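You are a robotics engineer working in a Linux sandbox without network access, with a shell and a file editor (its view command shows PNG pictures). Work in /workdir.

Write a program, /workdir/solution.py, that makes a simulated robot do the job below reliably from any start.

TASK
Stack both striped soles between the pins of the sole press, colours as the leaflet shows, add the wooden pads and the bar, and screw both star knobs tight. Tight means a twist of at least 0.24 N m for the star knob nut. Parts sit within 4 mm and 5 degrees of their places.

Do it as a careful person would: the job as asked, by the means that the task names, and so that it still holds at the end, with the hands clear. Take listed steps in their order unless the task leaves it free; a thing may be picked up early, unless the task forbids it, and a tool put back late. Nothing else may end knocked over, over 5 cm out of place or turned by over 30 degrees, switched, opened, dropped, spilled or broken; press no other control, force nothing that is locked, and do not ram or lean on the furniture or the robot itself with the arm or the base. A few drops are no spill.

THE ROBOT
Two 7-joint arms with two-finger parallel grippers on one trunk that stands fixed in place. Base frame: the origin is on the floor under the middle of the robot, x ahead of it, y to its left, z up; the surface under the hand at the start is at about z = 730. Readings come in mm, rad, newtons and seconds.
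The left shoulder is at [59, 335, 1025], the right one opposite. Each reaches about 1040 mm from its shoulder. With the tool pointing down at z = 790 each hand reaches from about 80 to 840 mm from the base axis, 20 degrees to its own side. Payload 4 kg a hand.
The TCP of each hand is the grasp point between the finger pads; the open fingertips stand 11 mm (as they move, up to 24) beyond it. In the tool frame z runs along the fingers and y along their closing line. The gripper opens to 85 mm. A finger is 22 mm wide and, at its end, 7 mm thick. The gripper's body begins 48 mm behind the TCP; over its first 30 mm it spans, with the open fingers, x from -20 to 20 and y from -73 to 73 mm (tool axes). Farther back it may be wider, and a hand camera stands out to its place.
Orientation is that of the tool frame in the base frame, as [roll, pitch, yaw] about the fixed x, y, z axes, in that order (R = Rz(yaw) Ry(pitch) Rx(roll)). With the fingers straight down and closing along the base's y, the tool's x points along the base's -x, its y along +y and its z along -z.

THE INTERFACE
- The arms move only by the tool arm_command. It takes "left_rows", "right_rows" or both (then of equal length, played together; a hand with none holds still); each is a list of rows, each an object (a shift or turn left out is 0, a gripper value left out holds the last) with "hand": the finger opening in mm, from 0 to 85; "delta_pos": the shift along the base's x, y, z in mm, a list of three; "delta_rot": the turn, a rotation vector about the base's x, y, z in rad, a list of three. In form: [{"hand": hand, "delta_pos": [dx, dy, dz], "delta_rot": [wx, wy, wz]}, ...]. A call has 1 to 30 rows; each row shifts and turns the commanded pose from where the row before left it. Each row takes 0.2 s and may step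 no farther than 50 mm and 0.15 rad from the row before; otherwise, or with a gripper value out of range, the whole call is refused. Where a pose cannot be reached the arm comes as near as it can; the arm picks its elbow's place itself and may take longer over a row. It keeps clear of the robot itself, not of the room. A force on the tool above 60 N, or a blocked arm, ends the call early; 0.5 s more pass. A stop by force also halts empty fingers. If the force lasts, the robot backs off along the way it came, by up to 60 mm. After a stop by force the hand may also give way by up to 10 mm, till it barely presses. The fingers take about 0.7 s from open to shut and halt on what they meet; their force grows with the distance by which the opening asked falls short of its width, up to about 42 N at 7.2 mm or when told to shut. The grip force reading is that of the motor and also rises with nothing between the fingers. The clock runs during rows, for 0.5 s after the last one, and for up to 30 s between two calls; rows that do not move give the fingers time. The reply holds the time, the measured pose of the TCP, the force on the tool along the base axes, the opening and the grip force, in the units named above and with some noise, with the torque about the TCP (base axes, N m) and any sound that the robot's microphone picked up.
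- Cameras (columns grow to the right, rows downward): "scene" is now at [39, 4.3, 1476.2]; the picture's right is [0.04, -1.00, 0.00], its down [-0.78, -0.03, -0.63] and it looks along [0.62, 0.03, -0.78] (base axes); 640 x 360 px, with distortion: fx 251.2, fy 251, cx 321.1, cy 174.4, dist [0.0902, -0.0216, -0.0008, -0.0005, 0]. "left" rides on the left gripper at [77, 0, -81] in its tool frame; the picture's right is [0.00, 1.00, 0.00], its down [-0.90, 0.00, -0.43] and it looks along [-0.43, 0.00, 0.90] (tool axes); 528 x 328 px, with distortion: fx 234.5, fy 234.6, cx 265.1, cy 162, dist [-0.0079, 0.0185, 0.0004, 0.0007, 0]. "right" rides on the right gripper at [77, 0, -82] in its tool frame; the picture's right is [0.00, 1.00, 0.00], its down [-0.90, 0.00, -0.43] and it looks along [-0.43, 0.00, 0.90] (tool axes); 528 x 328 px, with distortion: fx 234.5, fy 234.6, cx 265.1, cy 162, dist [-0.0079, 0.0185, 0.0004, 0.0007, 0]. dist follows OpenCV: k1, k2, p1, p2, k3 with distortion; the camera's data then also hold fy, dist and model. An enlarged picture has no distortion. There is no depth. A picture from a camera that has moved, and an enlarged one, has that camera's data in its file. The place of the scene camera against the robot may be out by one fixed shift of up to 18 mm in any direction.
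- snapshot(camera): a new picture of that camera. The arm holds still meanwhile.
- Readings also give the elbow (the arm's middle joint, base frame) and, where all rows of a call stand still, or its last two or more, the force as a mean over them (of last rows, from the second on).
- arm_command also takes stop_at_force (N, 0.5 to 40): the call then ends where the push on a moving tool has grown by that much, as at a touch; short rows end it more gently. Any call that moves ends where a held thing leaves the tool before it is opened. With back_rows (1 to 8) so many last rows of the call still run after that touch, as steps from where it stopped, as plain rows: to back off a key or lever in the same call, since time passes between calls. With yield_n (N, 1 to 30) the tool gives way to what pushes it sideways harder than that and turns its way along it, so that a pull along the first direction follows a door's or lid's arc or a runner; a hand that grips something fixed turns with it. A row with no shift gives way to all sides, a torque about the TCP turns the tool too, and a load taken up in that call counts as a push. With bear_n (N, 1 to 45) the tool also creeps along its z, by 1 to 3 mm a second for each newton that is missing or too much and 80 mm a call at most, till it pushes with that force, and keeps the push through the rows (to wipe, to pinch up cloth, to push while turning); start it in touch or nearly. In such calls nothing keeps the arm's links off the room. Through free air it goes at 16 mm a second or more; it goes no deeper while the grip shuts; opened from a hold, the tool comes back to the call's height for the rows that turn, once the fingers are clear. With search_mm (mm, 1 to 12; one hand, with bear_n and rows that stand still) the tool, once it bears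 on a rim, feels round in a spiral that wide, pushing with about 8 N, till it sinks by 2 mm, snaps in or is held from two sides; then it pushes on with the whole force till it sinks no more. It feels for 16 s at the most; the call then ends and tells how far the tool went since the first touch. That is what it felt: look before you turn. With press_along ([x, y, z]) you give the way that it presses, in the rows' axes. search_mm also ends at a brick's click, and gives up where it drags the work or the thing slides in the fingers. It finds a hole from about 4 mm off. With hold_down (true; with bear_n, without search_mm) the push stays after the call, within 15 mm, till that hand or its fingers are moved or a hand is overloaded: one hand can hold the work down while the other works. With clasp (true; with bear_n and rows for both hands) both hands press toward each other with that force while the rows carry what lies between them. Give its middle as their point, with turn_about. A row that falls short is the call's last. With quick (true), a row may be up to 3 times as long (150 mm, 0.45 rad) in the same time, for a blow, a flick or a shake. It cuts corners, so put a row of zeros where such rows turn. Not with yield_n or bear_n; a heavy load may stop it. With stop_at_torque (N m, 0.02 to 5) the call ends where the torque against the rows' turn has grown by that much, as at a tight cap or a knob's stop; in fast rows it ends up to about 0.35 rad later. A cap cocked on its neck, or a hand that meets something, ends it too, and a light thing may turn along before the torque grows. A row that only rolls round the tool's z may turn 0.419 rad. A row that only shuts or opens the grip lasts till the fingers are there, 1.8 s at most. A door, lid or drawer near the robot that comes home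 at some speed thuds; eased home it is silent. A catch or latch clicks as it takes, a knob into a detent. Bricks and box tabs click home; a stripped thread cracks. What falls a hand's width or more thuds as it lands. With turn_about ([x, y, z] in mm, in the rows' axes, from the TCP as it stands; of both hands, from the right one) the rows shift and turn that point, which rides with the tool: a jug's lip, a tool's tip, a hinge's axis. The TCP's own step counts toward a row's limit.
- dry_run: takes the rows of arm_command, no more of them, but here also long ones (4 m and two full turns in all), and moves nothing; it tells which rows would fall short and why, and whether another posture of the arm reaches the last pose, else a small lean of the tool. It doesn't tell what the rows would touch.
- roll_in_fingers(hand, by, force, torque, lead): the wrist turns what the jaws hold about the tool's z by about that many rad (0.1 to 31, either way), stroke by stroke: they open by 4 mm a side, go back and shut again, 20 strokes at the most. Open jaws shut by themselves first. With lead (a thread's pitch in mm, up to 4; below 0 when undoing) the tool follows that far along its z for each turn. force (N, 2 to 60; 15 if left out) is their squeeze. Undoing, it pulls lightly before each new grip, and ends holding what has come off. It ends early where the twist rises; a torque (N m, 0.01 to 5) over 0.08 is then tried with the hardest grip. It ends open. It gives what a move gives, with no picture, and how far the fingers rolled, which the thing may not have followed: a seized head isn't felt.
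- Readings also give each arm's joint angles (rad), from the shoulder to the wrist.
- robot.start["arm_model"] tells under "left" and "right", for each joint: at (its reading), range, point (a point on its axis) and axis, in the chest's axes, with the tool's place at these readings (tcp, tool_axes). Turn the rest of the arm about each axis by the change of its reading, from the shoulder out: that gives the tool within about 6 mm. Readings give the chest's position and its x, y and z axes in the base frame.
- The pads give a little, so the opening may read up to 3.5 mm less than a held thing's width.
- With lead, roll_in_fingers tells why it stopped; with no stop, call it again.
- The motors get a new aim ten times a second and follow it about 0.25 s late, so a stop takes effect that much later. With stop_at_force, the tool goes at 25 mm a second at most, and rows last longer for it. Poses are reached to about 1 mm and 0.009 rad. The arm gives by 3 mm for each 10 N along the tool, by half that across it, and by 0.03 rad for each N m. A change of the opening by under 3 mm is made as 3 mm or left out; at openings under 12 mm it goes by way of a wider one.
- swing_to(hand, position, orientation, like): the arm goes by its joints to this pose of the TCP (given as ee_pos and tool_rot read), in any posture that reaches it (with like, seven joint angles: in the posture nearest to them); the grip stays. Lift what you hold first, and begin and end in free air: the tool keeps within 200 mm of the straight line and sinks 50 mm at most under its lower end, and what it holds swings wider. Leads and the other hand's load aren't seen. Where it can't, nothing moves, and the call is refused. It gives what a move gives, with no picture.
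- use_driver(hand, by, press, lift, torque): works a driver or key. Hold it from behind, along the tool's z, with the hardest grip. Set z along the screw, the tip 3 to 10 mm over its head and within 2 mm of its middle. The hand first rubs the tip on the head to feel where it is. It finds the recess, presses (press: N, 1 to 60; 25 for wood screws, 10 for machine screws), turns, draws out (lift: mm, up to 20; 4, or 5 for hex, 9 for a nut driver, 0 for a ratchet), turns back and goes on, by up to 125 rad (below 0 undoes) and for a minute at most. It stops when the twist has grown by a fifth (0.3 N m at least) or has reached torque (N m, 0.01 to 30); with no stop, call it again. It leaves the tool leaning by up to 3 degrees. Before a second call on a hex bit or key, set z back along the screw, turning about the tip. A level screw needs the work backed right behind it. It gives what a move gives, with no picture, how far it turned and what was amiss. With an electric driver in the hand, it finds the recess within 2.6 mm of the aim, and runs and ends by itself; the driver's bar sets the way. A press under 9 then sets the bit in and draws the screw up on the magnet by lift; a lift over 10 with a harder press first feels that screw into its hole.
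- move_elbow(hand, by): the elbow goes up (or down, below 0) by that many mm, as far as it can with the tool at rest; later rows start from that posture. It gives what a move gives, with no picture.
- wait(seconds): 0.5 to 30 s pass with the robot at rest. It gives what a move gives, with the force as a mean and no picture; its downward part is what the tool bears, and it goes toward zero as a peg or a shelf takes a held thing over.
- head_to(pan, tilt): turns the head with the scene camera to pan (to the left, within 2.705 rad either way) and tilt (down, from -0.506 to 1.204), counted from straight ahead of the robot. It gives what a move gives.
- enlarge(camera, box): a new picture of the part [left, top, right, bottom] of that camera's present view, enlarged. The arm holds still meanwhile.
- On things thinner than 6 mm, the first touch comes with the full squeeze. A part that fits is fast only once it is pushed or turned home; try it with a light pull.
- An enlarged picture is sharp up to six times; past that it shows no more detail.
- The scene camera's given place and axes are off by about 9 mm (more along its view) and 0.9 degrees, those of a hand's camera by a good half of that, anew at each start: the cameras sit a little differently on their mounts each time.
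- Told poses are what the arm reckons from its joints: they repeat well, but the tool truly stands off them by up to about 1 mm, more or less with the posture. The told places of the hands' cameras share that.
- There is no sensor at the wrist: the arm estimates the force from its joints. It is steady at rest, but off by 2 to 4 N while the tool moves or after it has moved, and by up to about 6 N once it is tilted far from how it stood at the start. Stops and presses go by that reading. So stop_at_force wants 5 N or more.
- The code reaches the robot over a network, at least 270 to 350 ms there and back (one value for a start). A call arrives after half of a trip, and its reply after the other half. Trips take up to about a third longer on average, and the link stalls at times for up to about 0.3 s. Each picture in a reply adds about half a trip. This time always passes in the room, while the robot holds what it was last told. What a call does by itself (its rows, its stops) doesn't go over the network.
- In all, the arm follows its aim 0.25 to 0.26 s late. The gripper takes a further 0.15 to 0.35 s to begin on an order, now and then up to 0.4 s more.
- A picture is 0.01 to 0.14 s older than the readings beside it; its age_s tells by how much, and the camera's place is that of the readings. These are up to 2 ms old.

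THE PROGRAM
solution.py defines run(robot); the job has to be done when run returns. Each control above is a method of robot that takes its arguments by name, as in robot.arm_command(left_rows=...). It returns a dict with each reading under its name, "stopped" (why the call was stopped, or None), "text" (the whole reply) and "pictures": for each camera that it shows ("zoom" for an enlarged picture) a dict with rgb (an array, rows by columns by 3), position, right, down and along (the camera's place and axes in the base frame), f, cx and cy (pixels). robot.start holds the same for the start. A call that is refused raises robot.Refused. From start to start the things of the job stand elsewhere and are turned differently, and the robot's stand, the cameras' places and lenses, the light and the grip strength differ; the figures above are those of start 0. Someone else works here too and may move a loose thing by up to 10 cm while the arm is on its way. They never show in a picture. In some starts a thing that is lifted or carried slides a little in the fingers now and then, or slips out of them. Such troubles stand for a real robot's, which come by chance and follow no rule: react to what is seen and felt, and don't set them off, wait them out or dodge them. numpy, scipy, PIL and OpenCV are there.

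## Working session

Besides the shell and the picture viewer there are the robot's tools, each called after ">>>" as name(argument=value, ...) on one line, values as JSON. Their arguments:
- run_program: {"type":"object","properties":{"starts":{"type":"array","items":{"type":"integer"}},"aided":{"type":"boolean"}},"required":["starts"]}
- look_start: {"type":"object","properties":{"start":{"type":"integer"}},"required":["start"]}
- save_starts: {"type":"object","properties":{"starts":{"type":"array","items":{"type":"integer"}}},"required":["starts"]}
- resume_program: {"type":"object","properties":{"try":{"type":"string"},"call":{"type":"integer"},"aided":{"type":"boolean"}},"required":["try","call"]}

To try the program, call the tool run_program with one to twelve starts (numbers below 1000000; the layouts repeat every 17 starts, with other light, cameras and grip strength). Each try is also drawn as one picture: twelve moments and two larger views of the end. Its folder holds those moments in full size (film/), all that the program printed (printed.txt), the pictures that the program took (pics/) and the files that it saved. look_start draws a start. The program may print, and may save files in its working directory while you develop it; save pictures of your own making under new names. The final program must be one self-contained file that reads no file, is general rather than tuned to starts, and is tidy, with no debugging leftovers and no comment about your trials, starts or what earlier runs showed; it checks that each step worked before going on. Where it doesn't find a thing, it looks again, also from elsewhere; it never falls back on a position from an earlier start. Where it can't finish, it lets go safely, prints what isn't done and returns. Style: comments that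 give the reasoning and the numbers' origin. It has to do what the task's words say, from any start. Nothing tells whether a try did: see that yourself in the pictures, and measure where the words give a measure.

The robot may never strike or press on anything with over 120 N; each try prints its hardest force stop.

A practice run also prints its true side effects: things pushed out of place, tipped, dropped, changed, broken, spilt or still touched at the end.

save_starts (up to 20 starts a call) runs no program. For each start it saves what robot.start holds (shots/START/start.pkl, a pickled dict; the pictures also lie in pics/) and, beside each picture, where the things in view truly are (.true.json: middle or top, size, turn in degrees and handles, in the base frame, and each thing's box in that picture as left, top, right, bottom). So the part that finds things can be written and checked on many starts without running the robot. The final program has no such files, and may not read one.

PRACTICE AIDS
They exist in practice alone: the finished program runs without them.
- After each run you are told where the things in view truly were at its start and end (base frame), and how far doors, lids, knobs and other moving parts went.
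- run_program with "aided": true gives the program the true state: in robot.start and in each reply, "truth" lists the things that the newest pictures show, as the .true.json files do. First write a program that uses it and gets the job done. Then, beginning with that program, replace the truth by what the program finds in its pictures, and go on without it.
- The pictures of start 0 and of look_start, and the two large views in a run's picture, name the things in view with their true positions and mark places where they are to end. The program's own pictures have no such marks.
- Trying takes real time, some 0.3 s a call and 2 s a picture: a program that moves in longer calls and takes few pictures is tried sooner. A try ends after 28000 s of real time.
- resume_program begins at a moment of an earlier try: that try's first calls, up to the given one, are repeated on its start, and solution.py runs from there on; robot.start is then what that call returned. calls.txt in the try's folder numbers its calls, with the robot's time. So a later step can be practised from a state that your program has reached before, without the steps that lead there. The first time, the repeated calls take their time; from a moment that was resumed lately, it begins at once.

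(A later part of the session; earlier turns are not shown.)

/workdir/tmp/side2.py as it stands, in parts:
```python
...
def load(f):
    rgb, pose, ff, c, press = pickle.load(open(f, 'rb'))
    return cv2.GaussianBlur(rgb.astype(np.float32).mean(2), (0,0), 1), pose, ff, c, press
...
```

```bash
cd /workdir && for s in 7 2; do echo "#### $s"; sed -n '/== right pad/,$p' runs/036_start$s/printed.txt | grep -v "free \|reach \[" | tail -n +8 | cut -c1-250 | head -75; done
```

```text
#### 7
  [75 t179] look right pad sup 1.00 n3 [ 549.  -166.7  756.9] [-0.0, -0.0, 0.04] err [-0.   0.3  0.9] true yaw -90.0 tilt 0  | seat [-0.2  0.1 -0. ]
GRIP bar right hold [-0.   0.  11.7] [-0.0, -0.0, 90.0] roll [ 0.  2. -0.] cpu 1.2 [-0.038, 0.75, -0.604, 1.627, 0.506, 0.927, -0.819]
  [77 t185] look bar sup 1.00 n3 [ 681.5 -111.6  744.9] [-0.0, 0.0, -1.87] err [-1.5  1.4  0.9] true yaw -92.0 tilt 0  | seat [132.3   7.7 -25.9]
  [79 t188] look bar sup 1.00 n3 [ 682.2 -111.7  744.9] [-0.0, 0.0, -1.82] err [-0.8  1.3  0.9] true yaw -92.0 tilt 0  | seat [133.    7.7 -25.9]
  [86 t201] hand bar^ sup 0.79 n32 [ 505.4 -132.7 1027.7] [12.85, -15.67, -88.99] err [-0.4  1.1  0. ] true yaw -179.0 tilt 18 | hold [ 0.8  1.6 13. ] [1.21, 1.64, 90.04] gap 26.0 f 21.2 | seat [ 16.  -13.6 224.7]
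GRIP bar left hold [ -0.  -47.4   6.5] [21.56, -21.56, 88.11] roll [-0. -0.  0.] cpu 0.3 [-0.246, 0.194, 0.304, 1.841, -0.066, 1.122, 0.173]
   STOP call 92 arm_command stopped in row 8 (left hand): the arm was blocked (upper arm on something outside); the commanded pose is now the measured one
   EXTRA call 92 {'the left upper arm leant on something, up to 67 N': '', 'hardest press of base, trunk or arm so far': '67 N'}
test bar the left arm did not arrive (stopped in row 8 (left hand): the arm was blocked (upper arm on something outside); the commanded pose is now the measured one)
   EXTRA call 93 {'hardest press of base, trunk or arm so far': '67 N'}
   EXTRA call 94 {'hardest press of base, trunk or arm so far': '67 N'}
   EXTRA call 95 {'hardest press of base, trunk or arm so far': '67 N'}
   EXTRA call 96 {'hardest press of base, trunk or arm so far': '67 N'}
   EXTRA call 97 {'hardest press of base, trunk or arm so far': '67 N'}
   EXTRA call 98 {'hardest press of base, trunk or arm so far': '67 N'}
   EXTRA call 99 {'hardest press of base, trunk or arm so far': '67 N'}
   EXTRA call 100 {'hardest press of base, trunk or arm so far': '67 N'}
GRIP bar right hold [ -0.  -12.   11.7] [-0.0, -0.0, 90.0] roll [-0. -0.  0.] cpu 0.3 [0.131, 1.185, -0.838, 0.644, 0.73, 1.555, 0.948]
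   EXTRA call 101 {'hardest press of base, trunk or arm so far': '67 N'}
   EXTRA call 102 {'hardest press of base, trunk or arm so far': '67 N'}
   EXTRA call 103 {'hardest press of base, trunk or arm so far': '67 N'}
  [104 t270] look bar^ sup 1.00 n3 [ 681.6 -107.8  744.9] [-0.0, -0.0, -1.52] err [-1.4  1.2  0.9] true yaw -91.0 tilt 0  | seat [132.3  11.5 -25.9]
   EXTRA call 105 {'hardest press of base, trunk or arm so far': '67 N'}
  [106 t273] look bar^ sup 1.00 n3 [ 681.9 -107.8  744.9] [-0.0, 0.0, -1.58] err [-1.1  1.2  0.9] true yaw -91.0 tilt 0  | seat [132.7  11.5 -25.9]
   EXTRA call 107 {'hardest press of base, trunk or arm so far': '67 N'}
   EXTRA call 108 {'hardest press of base, trunk or arm so far': '67 N'}
   EXTRA call 109 {'hardest press of base, trunk or arm so far': '67 N'}
   EXTRA call 110 {'hardest press of base, trunk or arm so far': '67 N'}
   EXTRA call 111 {'hardest press of base, trunk or arm so far': '67 N'}
  [113 t287] hand bar^ sup 0.78 n32 [ 505.6 -132.6 1027.9] [14.53, -14.34, -88.78] err [-1.1  1.4  0.2] true yaw -180.0 tilt 18 | hold [ -0.  -11.5  13.3] [-0.84, 0.27, 89.91] gap 26.0 f 20.8 | seat [-43.8 -13.5 256.9]
GRIP bar left hold [ -0.  -39.9  13.1] [7.2, -7.2, 89.79] roll [-0. -0.  0.] cpu 0.9 [-0.538, 0.195, -0.052, 1.833, 0.009, 1.115, 0.082]
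   EXTRA call 114 {'hardest press of base, trunk or arm so far': '67 N'}
   EXTRA call 115 {'hardest press of base, trunk or arm so far': '67 N'}
   EXTRA call 116 {'hardest press of base, trunk or arm so far': '67 N'}
   EXTRA call 117 {'hardest press of base, trunk or arm so far': '67 N'}
   EXTRA call 118 {'hardest press of base, trunk or arm so far': '67 N'}
   EXTRA call 119 {'hardest press of base, trunk or arm so far': '67 N'}
   EXTRA call 120 {'hardest press of base, trunk or arm so far': '67 N'}
The bar: the other hand does not get hold of it.
   EXTRA call 121 {'hardest press of base, trunk or arm so far': '67 N'}
   EXTRA call 122 {'hardest press of base, trunk or arm so far': '67 N'}
   EXTRA call 123 {'hardest press of base, trunk or arm so far': '67 N'}
   EXTRA call 124 {'hardest press of base, trunk or arm so far': '67 N'}
   EXTRA call 125 {'hardest press of base, trunk or arm so far': '67 N'}
   EXTRA call 126 {'hardest press of base, trunk or arm so far': '67 N'}
   EXTRA call 127 {'hardest press of base, trunk or arm so far': '67 N'}
   EXTRA call 128 {'hardest press of base, trunk or arm so far': '67 N'}
GRIP bar right hold [-0.  -3.9 13.1] [7.2, -7.2, 89.79] roll [-0. -0.  0.] cpu 0.4 [0.079, 1.134, -0.853, 0.794, 0.771, 1.443, 0.885]
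   EXTRA call 129 {'hardest press of base, trunk or arm so far': '67 N'}
  [130 t343] look bar^ sup 1.00 n3 [ 684.3 -104.2  744.9] [0.01, -0.0, -1.76] err [-0.7  0.8  0.9] true yaw -92.0 tilt 0  | seat [135.1  15.1 -25.9]
   EXTRA call 131 {'hardest press of base, trunk or arm so far': '67 N'}
  [132 t346] look bar^ sup 1.00 n3 [ 685.  -104.2  744.9] [0.0, -0.0, -1.82] err [-0.   0.8  0.9] true yaw -92.0 tilt 0  | seat [135.7  15.1 -25.9]
   EXTRA call 133 {'hardest press of base, trunk or arm so far': '67 N'}
   EXTRA call 134 {'hardest press of base, trunk or arm so far': '67 N'}
   EXTRA call 135 {'hardest press of base, trunk or arm so far': '67 N'}
   EXTRA call 136 {'hardest press of base, trunk or arm so far': '67 N'}
   EXTRA call 137 {'hardest press of base, trunk or arm so far': '67 N'}
  [139 t359] hand bar^ sup 0.78 n32 [ 508.1 -132.6 1027.2] [5.47, -4.66, -89.52] err [-0.1  0.5 -0.8] true yaw -180.0 tilt 6 | hold [-0.3 -3.7 15.2] [6.4, -7.78, 90.14] gap 26.0 f 20.8 | seat [-41.4 -13.5 256.3]
GRIP bar left hold [ -0.  -39.9  13.1] [7.2, -7.2, 89.79] roll [-0. -0.  0.] cpu 0.8 [-0.492, 0.192, -0.002, 1.833, 0.003, 1.121, 0.091]
   EXTRA call 140 {'hardest press of base, trunk or arm so far': '67 N'}
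   EXTRA call 141 {'hardest press of base, trunk or arm so far': '67 N'}
   EXTRA call 142 {'hardest press of base, trunk or arm so far': '67 N'}
   EXTRA call 143 {'hardest press of base, trunk or arm so far': '67 N'}
   EXTRA call 144 {'hardest press of base, trunk or arm so far': '67 N'}
   EXTRA call 145 {'hardest press of base, trunk or arm so far': '67 N'}
   EXTRA call 146 {'hardest press of base, trunk or arm so far': '67 N'}
The bar: the other hand does not get hold of it.
   EXTRA call 147 {'hardest press of base, trunk or arm so far': '67 N'}
   EXTRA call 148 {'hardest press of base, trunk or arm so far': '67 N'}
   EXTRA call 149 {'hardest press of base, trunk or arm so far': '67 N'}
   EXTRA call 150 {'hardest press of base, trunk or arm so far': '67 N'}
   EXTRA call 151 {'hardest press of base, trunk or arm so far': '67 N'}
   EXTRA call 152 {'hardest press of base, trunk or arm so far': '67 N'}
   EXTRA call 153 {'hardest press of base, trunk or arm so far': '67 N'}
   EXTRA call 154 {'hardest press of base, trunk or arm so far': '67 N'}
#### 2
  [75 t175] look right pad sup 0.99 n3 [598.3 -68.1 756.8] [-0.0, -0.01, 0.09] err [-0.7 -1.1  0.8] true yaw -90.0 tilt 0  | seat [-0.2  0.4 -0.1]
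GRIP bar right hold [-0.   0.8 14. ] [21.56, -21.56, 88.11] roll [-0. -0.  0.] cpu 0.7 [0.11, 0.948, -0.738, 1.281, 0.641, 1.15, -0.96]
  [77 t180] look bar sup 1.00 n3 [738.7  -7.3 744.8] [-0.0, 0.0, -8.49] err [-1.3 -1.3  0.8] true yaw -99.0 tilt 0  | seat [139.9  14.1 -25.9]
  [79 t183] look bar sup 1.00 n3 [738.9  -7.1 744.8] [-0.0, 0.0, -8.64] err [-1.1 -1.1  0.8] true yaw -99.0 tilt 0  | seat [140.1  14.2 -25.9]
  [86 t196] hand bar^ sup 0.74 n32 [ 559.7  -34.8 1030.1] [-6.57, 9.82, -89.95] err [-1.6 -0.6  1.2] true yaw -180.0 tilt 11 | hold [-0.8  1.8 13.5] [19.7, -23.32, 88.74] gap 26.1 f 39.4 | seat [ 21.  -14.4 227.2]
GRIP bar left hold [ 0.  43.8  6.4] [-14.39, 14.39, 89.16] roll [-0. -0.  0.] cpu 0.4 [-0.782, 0.211, -0.353, 1.827, 0.084, 1.114, 0.003]
  [94 t216] hand bar sup 0.58 n32 [ 549.3  -22.2 1023.9] [-79.61, -68.36, -56.68] err [-10.3  -0.1   3.8] true yaw -180.0 tilt 10 | hold [ 1.7 52.1  4.9] [-5.45, 23.25, 90.57] gap 14.0 f 39.9 | seat [  9.9  -2.7 221.9]
test bar it cannot be made out in the fingers
GRIP bar right hold [ -0.  -39.9   9.4] [7.2, 7.2, -89.79] roll [ 0. 12.  0.] cpu 9.4 [-0.977, 0.237, -0.59, 1.824, 0.145, 1.115, -0.059]
  [104 t262] look bar sup 0.86 n2 [543.9 -14.6 792.1] [10.85, 1.06, 174.17] err [-4.7  5.3 10.2] true yaw 85.0 tilt 90  | seat [-54.8   6.1  21.3]
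GRIP bar right hold [ 0.  47.4  6.5] [-21.56, -21.56, -88.11] roll [0. 0. 0.] cpu 7.6 [0.393, 0.941, -0.805, 1.264, 0.93, 1.304, 0.251]
  [106 t273] look bar sup 1.00 n2 [546.6 -14.9 789. ] [11.92, -0.68, 174.71] err [-2.1  5.2  7.1] true yaw 85.0 tilt 90  | seat [-52.1   5.8  18.2]
  [108 t275] look bar sup 0.99 n2 [546.3 -14.9 784.4] [12.95, 1.05, 174.56] err [-2.6  5.   2.6] true yaw 85.0 tilt 90  | seat [-52.4   5.9  13.6]
   STOP call 109 arm_command stopped in row 16 (right hand): the force on the tool changed by as much as was asked; the commanded pose now lies on the row's line, as far along as the tool got
   STOP call 111 arm_command stopped in row 11 (right hand): the force on the tool changed by as much as was asked; the commanded pose now lies on the row's line, as far along as the tool got
The bar: the fingers do not hold it.
GRIP bar left hold [ -0.  -47.4   8.1] [21.56, -21.56, 88.11] roll [0. 6. 0.] cpu 7.8 [-0.304, 0.188, 0.229, 1.843, -0.052, 1.117, 0.155]
  [121 t317] look bar sup 1.00 n6 [539.9 -18.4 787.4] [12.38, -0.07, 178.78] err [-1.8  0.7  5.5] true yaw 89.0 tilt 90  | seat [-59.4   1.3  17.5]
GRIP bar right hold [ 0.  47.4  8.1] [-21.56, -21.56, -88.11] roll [0. 6. 0.] cpu 7.1 [-1.145, 0.288, -0.824, 1.812, 0.23, 1.145, -0.162]
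  [124 t335] look bar sup 0.98 n2 [539.1 -18.3 789.5] [11.24, 0.15, 178.88] err [-2.6  0.6  7.6] true yaw 89.0 tilt 90  | seat [-59.6   2.4  18.7]
  [126 t337] look bar sup 1.00 n2 [538.9 -18.4 787. ] [12.65, 1.52, 178.7] err [-3.   0.4  5.1] true yaw 89.0 tilt 90  | seat [-59.8   2.4  16.2]
The bar: the fingers do not hold it.
GRIP bar right hold [ 0.  47.4  7.4] [-21.56, -21.56, -88.11] roll [-0. -4.  0.] cpu 7.1 [-0.344, 1.033, -1.161, 1.599, 0.667, 0.84, 0.696]
  [133 t361] look bar sup 0.99 n2 [539.1 -18.4 786. ] [3.17, -0.65, 179.18] err [-1.3  0.7  4. ] true yaw 89.0 tilt 90  | seat [-59.6   2.4  15.2]
  [135 t363] look bar sup 1.00 n2 [539.5 -18.4 786.5] [3.22, -3.66, 178.96] err [-1.   1.2  4.5] true yaw 89.0 tilt 90  | seat [-59.2   2.4  15.6]
The bar: the fingers do not hold it.
GRIP bar right hold [ 0.  47.4  8.8] [-21.56, -21.56, -88.11] roll [0. 8. 0.] cpu 7.4 [-0.372, 1.096, -1.194, 1.543, 0.609, 0.895, 0.75]
  [142 t388] look bar sup 0.98 n2 [538.6 -18.5 789. ] [7.98, -5.16, 179.28] err [-2.5  1.3  7.1] true yaw 89.0 tilt 90  | seat [-60.1   2.3  18.2]
  [144 t390] look bar sup 1.00 n2 [538.8 -18.4 788.3] [8.41, 0.66, 179.02] err [-2.4  0.5  6.4] true yaw 89.0 tilt 90  | seat [-59.9   2.3  17.5]
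The bar: it has moved.
GRIP bar right hold [ -0.  -47.4   6.5] [21.56, -21.56, 88.11] roll [-0. -0.  0.] cpu 7.6 [-0.407, 1.019, -1.161, 1.705, 0.695, 0.677, 0.714]
  [147 t406] look bar sup 1.00 n2 [539.6 -18.5 786.1] [8.91, -0.03, 178.87] err [-1.7  0.6  4.1] true yaw 89.0 tilt 90  | seat [-59.1   2.3  15.2]
  [149 t408] look bar sup 1.00 n2 [539.4 -18.4 784.7] [9.01, -0.6, 178.91] err [-1.9  0.6  2.8] true yaw 89.0 tilt 90  | seat [-59.3   2.3  13.9]
The bar: the fingers do not hold it.
GRIP bar right hold [ -0.  -47.4   8.1] [21.56, -21.56, 88.11] roll [0. 6. 0.] cpu 7.8 [0.782, 1.255, 0.047, 0.379, 0.234, 1.902, -2.286]
  [156 t433] look bar sup 1.00 n2 [539.2 -18.5 787.4] [-7.78, -1.55, -179.22] err [-1.9  0.3  5.4] true yaw 91.0 tilt 90  | seat [-59.5   2.3  16.5]
GRIP bar right hold [ -0.  -47.4   8.1] [21.56, -21.56, 88.11] roll [0. 6. 0.] cpu 7.9 [0.81, 1.141, 0.009, 0.602, 0.318, 1.747, -2.396]
  [158 t443] look bar sup 1.00 n2 [539.2 -18.4 788.3] [-7.38, -1.14, -179.16] err [-1.9  0.4  6.3] true yaw 91.0 tilt 90  | seat [-59.5   2.3  17.4]
  [160 t445] look bar sup 1.00 n2 [539.2 -18.5 786.5] [-8.14, -1.42, -179.28] err [-1.9  0.3  4.6] true yaw 91.0 tilt 90  | seat [-59.5   2.3  15.7]
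The bar: the fingers do not hold it.
GRIP bar right hold [ 0.  47.4  6.7] [-21.56, -21.56, -88.11] roll [-0. -2.  0.] cpu 7.9 [0.831, 1.15, 0.037, 0.62, 0.316, 1.723, -2.386]
  [167 t475] look bar sup 0.99 n2 [538.8 -18.5 787.1] [1.24, 0.31, -179.4] err [-1.1  0.6  5.1] true yaw 91.0 tilt 90  | seat [-59.9   2.3  16.3]
  [169 t478] look bar sup 1.00 n2 [538.8 -18.4 785.2] [1.39, 2.84, -179.39] err [-1.   1.   3.2] true yaw 91.0 tilt 90  | seat [-59.9   2.3  14.4]
The bar: the fingers do not hold it.
GRIP bar right hold [ -0.  -47.4   8.8] [21.56, -21.56, 88.11] roll [-0. -8.  0.] cpu 8.3 [-0.38, 1.049, -1.169, 1.618, 0.644, 0.799, 0.759]
  [176 t508] look bar sup 1.00 n2 [539.5 -18.4 784.9] [1.73, -0.78, 179.15] err [-0.7  0.7  2.9] true yaw 89.0 tilt 90  | seat [-59.2   2.3  14.1]
GRIP bar right hold [ -0.  -47.4   7.4] [21.56, -21.56, 88.11] roll [-0. -4.  0.] cpu 8.3 [0.756, 1.234, -0.012, 0.391, 0.25, 1.925, -2.239]
  [178 t518] look bar sup 1.00 n2 [539.6 -18.5 787.5] [2.19, -2.63, 179.09] err [-0.7  0.9  5.5] true yaw 89.0 tilt 90  | seat [-59.1   2.3  16.6]
  [180 t521] look bar sup 1.00 n2 [539.6 -18.4 785.1] [1.56, -3.07, 178.87] err [-0.7  1.   3.1] true yaw 89.0 tilt 90  | seat [-59.2   2.4  14.3]
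The bar: the fingers do not hold it.
test bar the bar failed 8 times
GRIP left knob left hold [ 0.   0.  11.4] [-0.0, 0.0, -36.0] roll [0. 0. 0.] cpu 0.0 [-0.321, 0.187, 0.204, 1.845, -0.044, 1.114, 0.14]
  [188 t545] look left knob sup 0.97 n3 [473.1 -12.5 750.9] [0.0, -0.0, 14.67] err [0.1 0.5 0.4] true yaw -129.0 tilt 0  | seat [-126.3 -108.9  -70. ]
  [190 t548] look left knob sup 0.92 n3 [472.9 -12.5 750.9] [-0.0, 0.0, 14.66] err [-0.1  0.5  0.4] true yaw -129.0 tilt 0  | seat [-126.4 -109.   -70. ]
  [196 t562] hand left knob^ sup 0.98 n2 [ 559.4    3.  1023.9] [-82.73, -41.43, -40.88] err [-0.5  2.5  0.9] true yaw -180.0 tilt 90 | hold [-0.9  0.7 10.7] [0.05, 0.05, -36.25] gap 34.3 f 39.8 | seat [ 19.9  22.5 222. ]
GRIP left knob right hold [ 0.  -0.   4.9] [-0.0, 0.0, -144.0] roll [0. 0. 0.] cpu 0.0 [-0.97, 0.244, -0.586, 1.817, 0.15, 1.129, -0.063]
  [204 t584] hand left knob sup 0.43 n32 [ 555.4  -16.1 1024.1] [39.24, -103.28, 103.44] err [-4.7  4.4  1.1] true yaw -180.0 tilt 90 | hold [-2.2 -1.8  5.3] [0.46, 0.22, -139.67] gap 34.3 f 40.0 | seat [ 16.6   4.3 221.2]
test knob it cannot be made out in the fingers
GRIP left knob left hold [-0.   0.   4.9] [-0.0, -0.0, 72.0] roll [0. 0. 0.] cpu 0.0 [-0.508, 0.194, -0.021, 1.833, 0.005, 1.117, 0.084]
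  [214 t619] look left knob sup 0.95 n2 [540.6 -20.8 803.3] [-0.3, 1.33, -164.13] err [0.5 0.4 0.8] true yaw -92.0 tilt 180  | seat [ -58.7 -117.1  -17.7]
  [216 t621] look left knob sup 0.91 n2 [540.  -21.1 804.5] [0.35, 1.51, -164.49] err [-0.   0.1  2. ] true yaw -92.0 tilt 180  | seat [ -59.4 -117.5  -16.5]
  [222 t635] hand left knob sup 0.86 n2 [599.5  97.5 856.6] [-0.0, -0.12, -72.35] err [0.5 0.5 2.1] true yaw 0.0 tilt 179 | hold [0.2 0.6 5.9] [-0.09, 0.19, 71.88] gap 35.1 f 39.7 | seat [-0.1  1.3 35.8]
  [224 t637] hand left knob sup 0.91 n2 [600.1  96.9 843.4] [0.03, -0.17, -71.78] err [ 1.1 -0.1  0.9] true yaw 0.0 tilt 179 | hold [0.2 0.6 5.9] [-0.14, 0.26, 71.78] gap 35.1 f 40.4 | seat [ 0.5  0.7 22.6]
  [226 t639] hand left knob sup 0.91 n2 [599.1  95.9 843.6] [-0.29, 0.23, -72.39] err [ 1.  -0.1  1.1] true yaw 0.0 tilt 179 | hold [0.2 0.6 5.9] [-0.16, 0.27, 71.89] gap 35.1 f 39.7 | seat [-0.5 -0.3 22.8]
   STOP call 227 arm_command stopped in row 6 (left hand): the force on the tool changed by as much as was asked; the commanded pose now lies on the row's line, as far along as the tool got
  [228 t641] hand left knob sup 0.85 n2 [599.3  96.1 840.3] [0.37, -0.55, -72.25] err [1.4 0.1 1.8] true yaw 0.0 tilt 178 | hold [0.2 0.8 5.8] [-0.63, 0.92, 71.92] gap 35.1 f 39.7 | seat [-0.3 -0.1 19.5]
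The left knob: it does not go down.
GRIP left knob left hold [-0.  -0.   4.9] [-0.0, -0.0, 108.0] roll [0. 0. 0.] cpu 0.0 [0.41, 0.901, -0.501, 1.157, 0.44, 1.196, 0.703]
  [236 t659] look left knob sup 0.88 n2 [540.4 -20.  803.1] [0.06, 1.5, -164.69] err [0.4 0.2 0.6] true yaw -92.0 tilt 180  | seat [ -59.  -116.3  -17.8]
  [238 t660] look left knob sup 0.88 n2 [540.7 -20.7 804.9] [-0.56, 1.97, -164.31] err [ 0.6 -0.4  2.4] true yaw -92.0 tilt 180  | seat [ -58.6 -117.   -16.1]
  [244 t673] hand left knob sup 0.85 n32 [600.   96.8 855.5] [-0.36, 1.13, -145.31] err [ 0.9 -0.1  1. ] true yaw -73.0 tilt 179 | hold [-0.   0.2  5.1] [0.55, -0.73, 109.17] gap 35.1 f 40.0 | seat [ 0.4  0.5 34.7]
  [246 t676] hand left knob sup 0.74 n32 [599.6  95.7 844.4] [-0.28, -0.16, -143.96] err [ 0.5 -0.4  0.9] true yaw -71.0 tilt 178 | hold [0.  0.1 4.9] [0.62, -0.77, 109.3] gap 35.1 f 39.9 | seat [ 0.  -0.6 23.5]
  [248 t680] hand left knob sup 0.82 n32 [600.1  96.  822.2] [0.62, -0.75, -143.79] err [ 0.2 -0.1  1.7] true yaw -71.0 tilt 178 | hold [-0.2  0.   4.8] [0.25, -0.55, 108.8] gap 35.1 f 39.9 | seat [ 0.5 -0.3  1.4]
  [252 t685] look left knob FAILED sup 0.54 n12 [600.5  98.1 753.5] [-0.71, -2.07, -19.8] err [ 0.8  1.9 -9. ] true yaw -72.0 tilt 180  | seat [  0.9   1.9 -67.4]
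The left knob: it is not where it was.
```

```bash
cd /workdir && sed -n '84,96p' runs/036_start7/calls.txt | cut -c1-300; ls runs/036_start7/film; grep -n "leant\|blocked" runs/03[3-6]*/printed.txt | grep -v EXTRA | cut -c1-220; for s in 9 16; do echo "#### $s"; sed -n '/== right pad/,$p' runs/036_start$s/printed.txt | grep -v "free \|reach \[\|EXTRA" | tail -n +8 | cut -c1-250 | head -32; done
```

```text
84 201.3 s arm_command
85 201.7 s enlarge
86 202.3 s enlarge
87 209.0 s arm_command
88 215.9 s arm_command
89 220.9 s arm_command
90 222.4 s arm_command
91 224.2 s arm_command
92 227.9 s arm_command
93 229.9 s arm_command
94 233.9 s arm_command
95 240.7 s arm_command
96 247.6 s arm_command
00_0s.png
01_39s.png
02_110s.png
03_157s.png
04_228s.png
05_317s.png
06_497s.png
07_692s.png
08_859s.png
09_1008s.png
10_1230s.png
11_1259s.png
runs/036_start7/printed.txt:63:   STOP call 92 arm_command stopped in row 8 (left hand): the arm was blocked (upper arm on something outside); the commanded pose is now the measured one
runs/036_start7/printed.txt:65:test bar the left arm did not arrive (stopped in row 8 (left hand): the arm was blocked (upper arm on something outside); the commanded pose is now the measured one)
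#### 9
  [75 t177] look right pad sup 0.99 n3 [ 600.6 -167.5  757. ] [-0.0, -0.0, 0.4] err [ 0.6 -0.5  1. ] true yaw -90.0 tilt 0  | seat [-0.2  0.2 -0. ]
GRIP bar left hold [ 0.  50.4 13.5] [-28.71, -28.71, -86.64] roll [0. 0. 0.] cpu 3.9 [-0.248, 0.19, 0.297, 1.847, -0.065, 1.115, 0.171]
  [79 t191] look bar sup 0.98 n3 [718.6 -97.7 744. ] [0.0, 0.0, -4.31] err [ 0.6  0.3 -0. ] true yaw -94.0 tilt 0  | seat [118.6  22.4 -26.1]
  [81 t194] look bar sup 1.00 n3 [718.3 -97.9 744. ] [-0.0, -0.0, -4.38] err [ 0.3  0.1 -0. ] true yaw -94.0 tilt 0  | seat [118.4  22.2 -26.1]
  [88 t209] hand bar^ sup 0.57 n32 [ 562.5 -106.8 1028.8] [16.38, 16.0, 89.0] err [ 1.  -0.8  0.2] true yaw 0.0 tilt 21 | hold [ 0.5 50.7 13.1] [-28.6, -28.05, -86.43] gap 26.0 f 33.6 | seat [ 22.8  13.5 226.9]
test bar it cannot be made out in the fingers
GRIP bar right hold [ 0.  20.1 13.1] [7.2, -7.2, 89.79] roll [-0. -0.  0.] cpu 0.5 [-0.784, 0.211, -0.351, 1.827, 0.079, 1.115, 0.01]
  [100 t252] look bar^ sup 1.00 n3 [720.5 -94.9 745. ] [0.0, -0.0, -4.41] err [ 1.5 -0.9  1. ] true yaw -94.0 tilt 0  | seat [119.8  25.  -26. ]
  [102 t255] look bar^ sup 1.00 n3 [720.5 -94.6 745. ] [-0.0, 0.0, -4.39] err [ 1.5 -0.6  1. ] true yaw -94.0 tilt 0  | seat [119.9  25.3 -26. ]
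  [109 t268] hand bar^ sup 0.77 n32 [ 559.7 -132.1 1028.5] [5.7, -5.12, -89.66] err [ 0.5 -0.1  1.5] true yaw -180.0 tilt 7 | hold [-0.5 21.3 14.1] [7.01, -7.39, 89.96] gap 26.0 f 33.3 | seat [-41.  -12.1 257.5]
GRIP bar left hold [ -0.  -39.9  13.1] [7.2, -7.2, 89.79] roll [-0. -0.  0.] cpu 0.7 [-0.136, 0.194, 0.426, 1.845, -0.087, 1.124, 0.192]
The bar: the other hand does not get hold of it.
GRIP bar right hold [ -0.  -24.   11.7] [-0.0, -0.0, 90.0] roll [-0. -0.  0.] cpu 0.4 [0.159, 1.173, -0.625, 0.586, 0.44, 1.391, 1.028]
  [126 t326] look bar^ sup 0.99 n3 [721.7 -95.3 745. ] [0.0, -0.0, -3.97] err [ 0.7 -0.3  1. ] true yaw -94.0 tilt 0  | seat [121.1  24.6 -26. ]
  [128 t328] look bar^ sup 1.00 n3 [721.7 -95.5 745. ] [0.0, 0.0, -3.97] err [ 0.7 -0.5  1. ] true yaw -94.0 tilt 0  | seat [121.   24.5 -26. ]
  [135 t342] hand bar^ sup 0.76 n32 [ 559.4 -133.8 1025.3] [14.26, -13.52, -88.88] err [ 0.5 -0.7  0.6] true yaw -180.0 tilt 18 | hold [ -0.5 -23.9  14.5] [-0.6, -0.15, 89.9] gap 26.0 f 33.8 | seat [-41.3 -13.7 254.3]
GRIP bar left hold [ 0.  39.9 13.1] [-7.2, 7.2, 89.79] roll [-0. -0.  0.] cpu 0.8 [-0.489, 0.185, 0.002, 1.841, 0.002, 1.108, 0.094]
The bar: the other hand does not get hold of it.
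GRIP bar right hold [ -0.  -24.   11.7] [-0.0, 0.0, -90.0] roll [0. 0. 0.] cpu 0.4 [0.188, 1.161, -0.522, 0.565, 0.48, 1.473, 1.04]
  [151 t399] look bar^ sup 1.00 n3 [722.7 -96.4 745. ] [0.01, -0.0, -4.21] err [ 0.7 -0.4  1. ] true yaw -94.0 tilt 0  | seat [122.   23.6 -26. ]
  [153 t401] look bar^ sup 1.00 n3 [722.5 -96.7 745. ] [0.0, -0.0, -4.24] err [ 0.5 -0.7  1. ] true yaw -94.0 tilt 0  | seat [121.9  23.3 -26. ]
  [161 t421] hand bar^ sup 0.63 n32 [ 557.6 -132.5 1022.5] [-16.51, 16.29, -89.35] err [-2.9 -0.5  1. ] true yaw 180.0 tilt 20 | hold [ -0.1 -21.6  16.9] [3.37, 3.33, -89.57] gap 26.0 f 33.6 | seat [-43.  -12.4 251.5]
The bar: it cannot be made out in the fingers.
GRIP bar right hold [ -0.  -19.6  13.9] [14.39, -14.39, 89.16] roll [-0. -0.  0.] cpu 0.4 [0.229, 1.154, -0.323, 0.534, 0.295, 1.477, -2.044]
  [172 t465] look bar^ sup 1.00 n3 [725.2 -98.2 745. ] [0.0, -0.0, -4.3] err [ 1.2 -0.2  1. ] true yaw -94.0 tilt 0  | seat [124.5  21.7 -26. ]
  [174 t468] look bar^ sup 1.00 n3 [725.5 -98.2 745. ] [-0.0, 0.0, -4.27] err [ 1.5 -0.2  1. ] true yaw -94.0 tilt 0  | seat [124.8  21.7 -26. ]
   STOP call 178 arm_command stopped in row 7 (right hand): the held thing left the tool; the commanded pose is now the measured one
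The bar: the right arm did not arrive (stopped in row 7 (right hand): the held thing left the tool; the commanded pose is now the measured one).
OVERLOOK [182] bar [1.0, 0.61] [727.3 -97.3 845.6] sup 1.00 n8 [727.5 -99.  744.7] [-0.2, -2.81, -4.04] err [ 0.9 -0.   0.7] true yaw -94.0 tilt 0 cpu 1.1
GRIP bar right hold [ -0.  -32.1  13.1] [-7.2, 7.2, 89.79] roll [-0. -0.  0.] cpu 1.7 [0.178, 1.084, -0.663, 0.597, 0.593, 1.468, -0.194]
  [184 t490] look bar sup 1.00 n3 [727.8 -98.9 745. ] [0.0, 0.0, -4.16] err [0.8 0.1 1. ] true yaw -94.0 tilt 0  | seat [127.1  21.  -26. ]
  [186 t493] look bar sup 1.00 n3 [727.6 -99.3 745. ] [0.0, -0.0, -4.18] err [ 0.6 -0.3  1. ] true yaw -94.0 tilt 0  | seat [127.   20.7 -26. ]
#### 16
  [74 t176] look right pad sup 1.00 n3 [649.9 -67.5 756.5] [-0.0, -0.0, -0.53] err [-0.1 -0.5  0.5] true yaw -90.0 tilt 0  | seat [ 0.1  0.4 -0. ]
GRIP bar right hold [ -0.  -50.4  15. ] [28.71, -28.71, 86.64] roll [-0. -6.  0.] cpu 0.2 [0.169, 1.021, -0.646, 1.047, 0.576, 1.246, -0.831]
  [76 t181] look bar sup 0.99 n3 [824.5 -28.4 744.5] [0.0, 0.0, -6.15] err [-0.5  0.6  0.5] true yaw -96.0 tilt 0  | seat [174.8  -8.  -25.9]
  [78 t183] look bar sup 1.00 n3 [825.4 -28.5 744.5] [-0.0, -0.0, -6.22] err [0.4 0.5 0.5] true yaw -96.0 tilt 0  | seat [175.6  -8.1 -25.9]
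  [85 t197] hand bar^ sup 0.67 n32 [ 612.7  -33.6 1027.6] [-12.36, 13.6, -88.68] err [ 0.7 -1.5  0.9] true yaw -179.0 tilt 17 | hold [ -0.6 -50.3  16.3] [28.22, -29.42, 86.46] gap 26.0 f 40.0 | seat [ 22.7 -13.2 225.1]
test bar it cannot be made out in the fingers
GRIP bar right hold [ -0.  -26.4  13.5] [28.71, -28.71, 86.64] roll [-0. -0.  0.] cpu 0.2 [-0.002, 1.403, -0.998, 0.295, 0.382, 1.292, 1.33]
  [95 t231] look bar^ sup 0.99 n3 [829.7 -27.4 744.5] [-0.0, 0.0, -6.41] err [-0.3 -0.4  0.5] true yaw -96.0 tilt 0  | seat [179.9  -7.  -25.9]
GRIP bar right hold [ -0.  -14.4  16. ] [28.71, -28.71, 86.64] roll [-0. -8.  0.] cpu 0.1 [0.037, 1.4, -0.983, 0.284, 0.389, 1.276, 1.312]
  [97 t233] look bar^ sup 1.00 n3 [829.2 -27.1 744.5] [-0.0, 0.0, -6.32] err [-0.8 -0.1  0.5] true yaw -96.0 tilt 0  | seat [179.4  -6.7 -25.9]
  [99 t235] look bar^ sup 1.00 n3 [829.6 -27.1 744.5] [-0.0, 0.0, -6.34] err [-0.4 -0.1  0.5] true yaw -96.0 tilt 0  | seat [179.8  -6.8 -25.9]
  [106 t249] hand bar^ sup 0.74 n32 [ 612.7  -34.2 1027.2] [-9.61, 15.35, -88.79] err [ 0.7 -0.8 -0.5] true yaw -179.0 tilt 16 | hold [ -1.5 -15.   17.8] [25.63, -31.46, 87.11] gap 26.0 f 40.4 | seat [-37.3 -13.8 256.6]
GRIP bar left hold [ 0.  39.9 13.1] [-7.2, 7.2, 89.79] roll [-0. -0.  0.] cpu 0.9 [-0.325, 0.187, 0.197, 1.845, -0.04, 1.11, 0.138]
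The bar: the other hand does not get hold of it.
GRIP bar right hold [ -0.  -14.4  13.5] [28.71, -28.71, 86.64] roll [-0. -0.  0.] cpu 0.2 [-0.028, 1.333, -0.948, 0.56, 0.382, 1.019, 1.285]
  [122 t301] look bar^ sup 1.00 n3 [831.3 -25.4 744.5] [0.0, 0.0, -6.01] err [ 0.3 -0.4  0.5] true yaw -96.0 tilt 0  | seat [181.5  -5.  -25.9]
GRIP bar right hold [ -0.  -11.2  17.4] [21.56, -21.56, 88.11] roll [ -0. -10.   0.] cpu 0.2 [0.04, 1.382, -0.949, 0.342, 0.363, 1.203, 1.307]
  [124 t304] look bar^ sup 0.98 n3 [831.4 -25.3 744.5] [-0.0, 0.0, -6.04] err [ 0.4 -0.3  0.5] true yaw -96.0 tilt 0  | seat [181.6  -4.9 -25.9]
  [126 t306] look bar^ sup 1.00 n3 [831.5 -25.2 744.5] [0.0, 0.0, -5.88] err [ 0.5 -0.2  0.5] true yaw -96.0 tilt 0  | seat [181.7  -4.9 -25.9]
  [133 t320] hand bar^ sup 0.72 n32 [ 608.2  -33.4 1028.3] [-2.57, 14.27, -88.97] err [-2.1 -0.5  1.5] true yaw -179.0 tilt 12 | hold [-2.9 -8.4 18.2] [15.49, -27.38, 88.7] gap 26.4 f 39.8 | seat [-41.8 -13.  257.7]
GRIP bar left hold [ 0.  39.9 13.1] [-7.2, 7.2, 89.79] roll [-0. -0.  0.] cpu 0.9 [-0.37, 0.188, 0.14, 1.836, -0.023, 1.119, 0.124]
The bar: the other hand does not get hold of it.
GRIP bar right hold [ -0.  -23.2  14. ] [21.56, -21.56, 88.11] roll [-0. -0.  0.] cpu 0.2 [0.047, 1.229, -0.761, 0.679, 0.431, 0.897, 1.145]
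  [149 t372] look bar^ sup 1.00 n3 [834.7 -21.5 744.5] [-0.0, 0.0, -6.18] err [-0.3 -0.5  0.5] true yaw -96.0 tilt 0  | seat [184.9  -1.1 -25.9]
GRIP bar right hold [ -0.  -23.2  17.4] [21.56, -21.56, 88.11] roll [ -0. -10.   0.] cpu 0.1 [0.11, 1.337, -0.791, 0.312, 0.379, 1.239, 1.243]
  [151 t374] look bar^ sup 0.98 n3 [834.1 -21.  744.5] [-0.0, 0.0, -6.17] err [-0.9 -0.   0.5] true yaw -96.0 tilt 0  | seat [184.3  -0.6 -25.9]
  [153 t376] look bar^ sup 1.00 n3 [834.5 -21.  744.5] [-0.0, 0.0, -6.35] err [-0.5 -0.   0.5] true yaw -96.0 tilt 0  | seat [184.7  -0.7 -25.9]
  [160 t390] hand bar^ sup 0.77 n32 [ 606.6  -33.7 1027.1] [-8.05, 19.36, -89.13] err [-4.5 -0.8  2.5] true yaw -179.0 tilt 18 | hold [ -2.7 -21.1  19. ] [21.28, -32.48, 88.5] gap 26.4 f 39.4 | seat [-43.4 -13.3 256.6]
GRIP bar left hold [ 0.  39.9 13.1] [-7.2, 7.2, 89.79] roll [-0. -0.  0.] cpu 0.9 [-0.37, 0.192, 0.152, 1.838, -0.037, 1.117, 0.131]
The bar: the other hand does not get hold of it.
GRIP bar right hold [ -0.  -23.2  14. ] [21.56, -21.56, 88.11] roll [-0. -0.  0.] cpu 0.2 [-0.038, 1.243, -0.78, 0.742, 0.279, 0.82, 1.302]
  [176 t443] look bar^ sup 0.98 n3 [837.6 -18.7 744.5] [-0.0, 0.0, -6.92] err [-0.4 -0.7  0.5] true yaw -97.0 tilt 0  | seat [187.8   1.7 -25.9]
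```

View /workdir/runs/036_start7/film/04_228s.png

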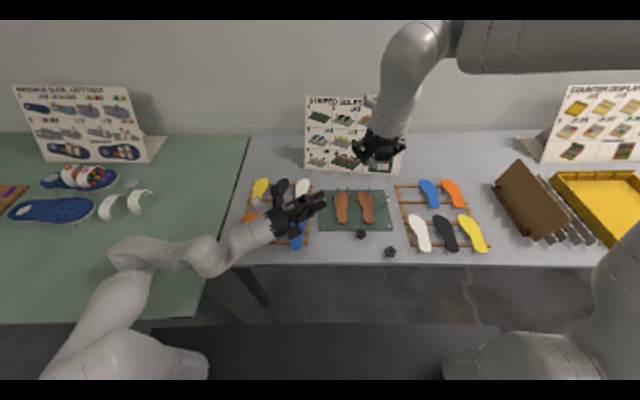

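```bash
cd /workdir && ls runs/034_start7 | grep -v "jpg\|pkl"; ls runs/036_start7 | grep -v "jpg\|pkl"; cat dev/fk.py; python - <<'E'
import pickle
s=pickle.load(open('shots/7/start.pkl','rb'))
import pprint; pprint.pprint(s['arm_model']['left'],width=200)
print([k for k in s])
E
grep -E "^GRIP|^The" runs/034_start7/printed.txt | cut -c1-200 | head -30
```

```text
calls.txt
film
film.png
pics
printed.txt
solution.py
calls.txt
film
film.png
pics
printed.txt
solution.py
import pickle,numpy as np
from scipy.spatial.transform import Rotation as Rot
S=pickle.load(open('/workdir/shots/0/start.pkl','rb'))
def fk(h,q):
    m=S['arm_model'][h]
    R=np.eye(3); t=np.zeros(3); pts=[]
    for p,ax,at,a in zip(m['point'],m['axis'],m['at'],q):
        p=np.array(p); r=Rot.from_rotvec(np.array(ax)*(a-at)).as_matrix()
        pts.append(R@p+t)
        t=t+R@(p-r@p); R=R@r
    c=np.array(S['chest position'])
    return R@np.array(m['tcp'])+t+c, R@np.array(m['tool_axes']).T, np.array(pts)+c
if __name__=='__main__':
    np.set_printoptions(suppress=True,precision=2)
    p,R,pts=fk('right',[0.476, 1.347, -0.663, 0.023, 0.564, 1.855, 1.293]); print(p,R,pts,np.linalg.norm(pts[5]-pts[1]),sep='\n')
{'at': [0.32254, 0.38729, -0.36477, 1.28055, 0.13561, 1.49802, 2.46964],
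 'axis': [[0.0, 0.0, -1.0], [0.3169, 0.9484, 0.0], [0.3583, -0.1197, 0.9259], [0.6093, 0.7814, -0.1347], [0.7803, -0.6211, -0.0731], [0.6228, 0.7824, 0.0001], [-0.0002, 0.0003, -1.0]],
 'point': [[60.0, 330.0, -128.4], [61.7, 335.1, 0.0], [139.1, 316.0, 194.8], [210.6, 285.8, 390.4], [369.3, 151.3, 376.1], [451.9, 85.4, 368.3], [451.7, 85.3, 200.9]],
 'range': [[-3.05433, 3.05433], [-2.19911, 2.19911], [-3.05433, 3.05433], [0.03491, 2.53073], [-3.05433, 3.05433], [-2.04204, 2.04204], [-3.05433, 3.05433]],
 'slides': [False, False, False, False, False, False, False],
 'tcp': [451.7, 85.4, 58.8],
 'tool_axes': [[-1.0, 0.0003, 0.0002], [0.0003, 1.0, 0.0003], [-0.0002, 0.0003, -1.0]]}
['stopped', 'text', 't', 'left_ee_pos', 'left_tool_rot', 'left_force', 'left_ft_torque', 'left_finger_gap', 'left_finger_force', 'left_joint angles', 'left_elbow', 'right_ee_pos', 'right_tool_rot', 'right_force', 'right_ft_torque', 'right_finger_gap', 'right_finger_force', 'right_joint angles', 'right_elbow', 'chest position', 'chest axes', 'head pan, tilt', 'pictures', 'arm_model']
GRIP left black layer right hold [32.4  0.  14.5] [-0.0, 0.0, 14.9] roll [ 0.  0. -0.] cpu 0.0 [-1.105, 0.269, -0.766, 1.819, 0.204, 1.133, -0.127]
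GRIP left black layer left hold [-23.2   3.4  16.5] [-0.0, 0.0, 3.78] roll [0. 0. 0.] cpu 0.0 [-0.267, 0.188, 0.269, 1.843, -0.058, 1.117, 0.154]
GRIP right black layer left hold [32.4  0.  14.5] [-0.0, 0.0, -14.9] roll [0. 0. 0.] cpu 0.0 [0.991, 0.988, 0.686, 1.108, -0.607, 1.257, -0.394]
GRIP right black layer left hold [32.4  0.  14.5] [-0.0, 0.0, -14.9] roll [0. 0. 0.] cpu 0.0 [0.513, 0.923, 0.592, 1.127, -0.513, 1.21, 0.347]
GRIP right black layer right hold [-23.2  -3.4  16.5] [-0.0, 0.0, -3.78] roll [ 0.  0. -0.] cpu 0.0 [-0.511, 0.194, -0.026, 1.833, 0.009, 1.117, 0.08]
GRIP left orange layer left hold [-23.2   3.4  16.5] [-0.0, 0.0, 3.78] roll [0. 0. 0.] cpu 0.0 [-0.487, 0.194, 0.005, 1.833, -0.003, 1.119, 0.093]
GRIP left orange layer left hold [-23.2   3.4  16.5] [-0.0, 0.0, 3.78] roll [0. 0. 0.] cpu 0.0 [0.428, 0.696, -0.585, 1.627, 0.456, 0.963, 0.346]
GRIP right orange layer right hold [-23.2  -3.4  16.5] [-0.0, 0.0, -3.78] roll [ 0.  0. -0.] cpu 0.0 [-0.103, 0.199, 0.471, 1.845, -0.101, 1.126, 0.211]
GRIP left white layer left hold [-23.2   3.4  16.5] [-0.0, 0.0, 3.78] roll [0. 0. 0.] cpu 0.0 [-0.403, 0.194, 0.108, 1.829, -0.023, 1.122, 0.119]
GRIP left white layer right hold [32.4  0.  14.5] [-0.0, 0.0, 14.9] roll [ 0.  0. -0.] cpu 0.0 [-0.01, 0.201, 0.59, 1.85, -0.131, 1.124, 0.244]
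GRIP left white layer left hold [-23.2   3.4  16.5] [-0.0, 0.0, 3.78] roll [0. 0. 0.] cpu 0.0 [-0.461, 0.19, 0.031, 1.838, -0.003, 1.11, 0.094]
The left white layer: it cannot be made out in the fingers.
GRIP left white layer left hold [-23.2   3.4  16.5] [-0.0, 0.0, 3.78] roll [0. 0. 0.] cpu 0.0 [0.916, 0.901, 0.469, 1.112, -0.391, 1.211, -0.538]
GRIP right white layer left hold [32.4 -0.  14.5] [-0.0, -0.0, 165.1] roll [0. 0. 0.] cpu 0.0 [0.916, 0.906, 0.468, 1.114, -0.393, 1.206, -0.539]
The right white layer: it cannot be made out in the fingers.
GRIP right white layer left hold [30.9  0.4 15.3] [-5.78, 0.76, 165.01] roll [0. 0. 0.] cpu 0.0 [0.579, 0.621, -0.307, 1.669, 0.227, 0.894, 0.836]
The right white layer: it cannot be made out in the fingers.
GRIP right white layer left hold [33.9 -0.4 15.3] [5.78, -0.76, 165.01] roll [0. 0. 0.] cpu 0.0 [0.515, 0.674, -0.487, 1.627, 0.419, 0.988, 0.661]
The right white layer: it cannot be made out in the fingers.
GRIP right white layer left hold [32.4  0.  14.5] [-0.0, 0.0, -14.9] roll [0. 0. 0.] cpu 0.0 [0.293, 0.696, -0.714, 1.7, 0.492, 0.899, 0.63]
The right white layer: it cannot be made out in the fingers.
GRIP right white layer left hold [29.4  0.8 15.9] [-11.55, 1.51, 164.73] roll [0. 0. 0.] cpu 0.0 [0.613, 0.606, -0.258, 1.688, 0.192, 0.86, -2.272]
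The right white layer: it cannot be made out in the fingers.
GRIP right white layer left hold [35.4 -0.8 15.9] [11.55, -1.51, 164.73] roll [0. 0. 0.] cpu 0.0 [0.307, 0.925, -1.049, 1.552, 0.885, 1.312, 0.286]
The right white layer: it cannot be made out in the fingers.
GRIP right white layer left hold [33.9 -0.4 15.3] [0.52, 3.99, -14.89] roll [0. 0. 0.] cpu 0.0 [0.021, 0.948, -1.234, 1.731, 0.918, 1.068, 0.314]
The right white layer: it cannot be made out in the fingers.
GRIP right white layer left hold [30.9  0.4 15.3] [-0.52, -3.99, -14.89] roll [0. 0. 0.] cpu 0.0 [0.319, 0.686, -0.663, 1.696, 0.442, 0.878, -2.45]
The right white layer: it cannot be made out in the fingers.
```

```bash
cd /workdir && sed -n '/^END calls/,$p;' runs/034_start7/solution.py | head -1; awk '/print\(.END calls/{f=1;next} f' runs/034_start7/solution.py | head -70
```

```text
def lay(job, part, pose):
    grip = job.approach(part); job.pick(part, grip); job.see_load()
    job.load = job.load._replace(home=pose); job.put_back(); job.recover(); part.lost = False
def swap(left, right):
    left.pose, right.pose = right.pose, left.pose
    left.thing, right.thing = left.postures[1], right.postures[1]
def joints(job, tag):
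    print('   J', tag, [(a.name, a.joints.round(2).tolist(), a.reading[a.name + '_elbow'], a.reading[a.name + '_force'], a.gap, a.reading[a.name + '_finger_force']) for a in job.arms])
_grip = Arm.grip
def grip(self, opening):
    _grip(self, opening)
    if abs(self.pose[2, 2]) < 0.6:
        r = self.reading; print('   G', self.name, opening, [(n, r[n + '_finger_gap'], r[n + '_finger_force'], r[n + '_force'], np.round(r[n + '_joint angles'], 2).tolist(), r[n + '_elbow']) for n in ('left', 'right')])
        self.robot.snapshot(camera='scene')
    elif opening < self.gap + 3: print('   g', self.name, opening, self.gap, self.reading[self.name + '_finger_force'], self.reading[self.name + '_force'])
Arm.grip = grip
def drop(job, part):
    for k in range(4):
        try:
            if part.lost: job.find(part)
            grip = job.approach(part); job.pick(part, grip); arm = grip.arm
            goal = job.over(grip.seat @ grip.hold, grip.seat[2, 3] - part.thing.height)
            rows = arm.rows_to(goal, 25); rows = rows[:(0, 3, 2, 4)[k] + 1]
            for r in rows: r['hand'] = 0
            rows[max(len(rows) - 3, 0)]['hand'] = arm.gap + 4
            for r in rows[max(len(rows) - 3, 0):]: r['hand'] = arm.gap + 4
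            arm.command(rows + [{}] * 5)
            job.recover(); arm.park(); job.robot.snapshot(camera='scene')
            print('DROP', part.name, [(t['centre'], t.get('yaw'), t.get('tilt')) for t in DBG['truth'] if part.thing.name in t['name']])
            job.overlook(part, part.pose[:3, 3])
            if any(t.get('tilt', 0) % 180 > 30 or (part.thing is KNOB and t.get('tilt', 0) > 30) for t in DBG['truth'] if part.thing.name in t['name'] and np.linalg.norm(np.array(t['centre'][:2]) - part.pose[:2, 3]) < 60) or part.lost: return
        except Setback as e: print('drop test', e); job.recover()
def do(self):
    self.persist("press", self.find_press)
    self.persist("survey", self.survey, self.parts)
    room = self.press[0, 3] < 560 and self.press[1, 3] < -100
    for n in range(6):
        left, right = self.parts[2 * n:2 * n + 2]
        spot = self.press @ shift(-152, 85, left.thing.height - 12) @ turn(z=np.pi / 2 * (-1) ** n)
        if room and n in (1, 2, 3, 5): self.persist('lay', lay, self, left if n != 3 else right, spot)
        if not (room and n == 1): swap(left, right)
        self.add(left); self.add(right)
    for part in self.parts[13:] + self.parts[12:13]: drop(self, part)
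Job.do = do
RESUME = None
```

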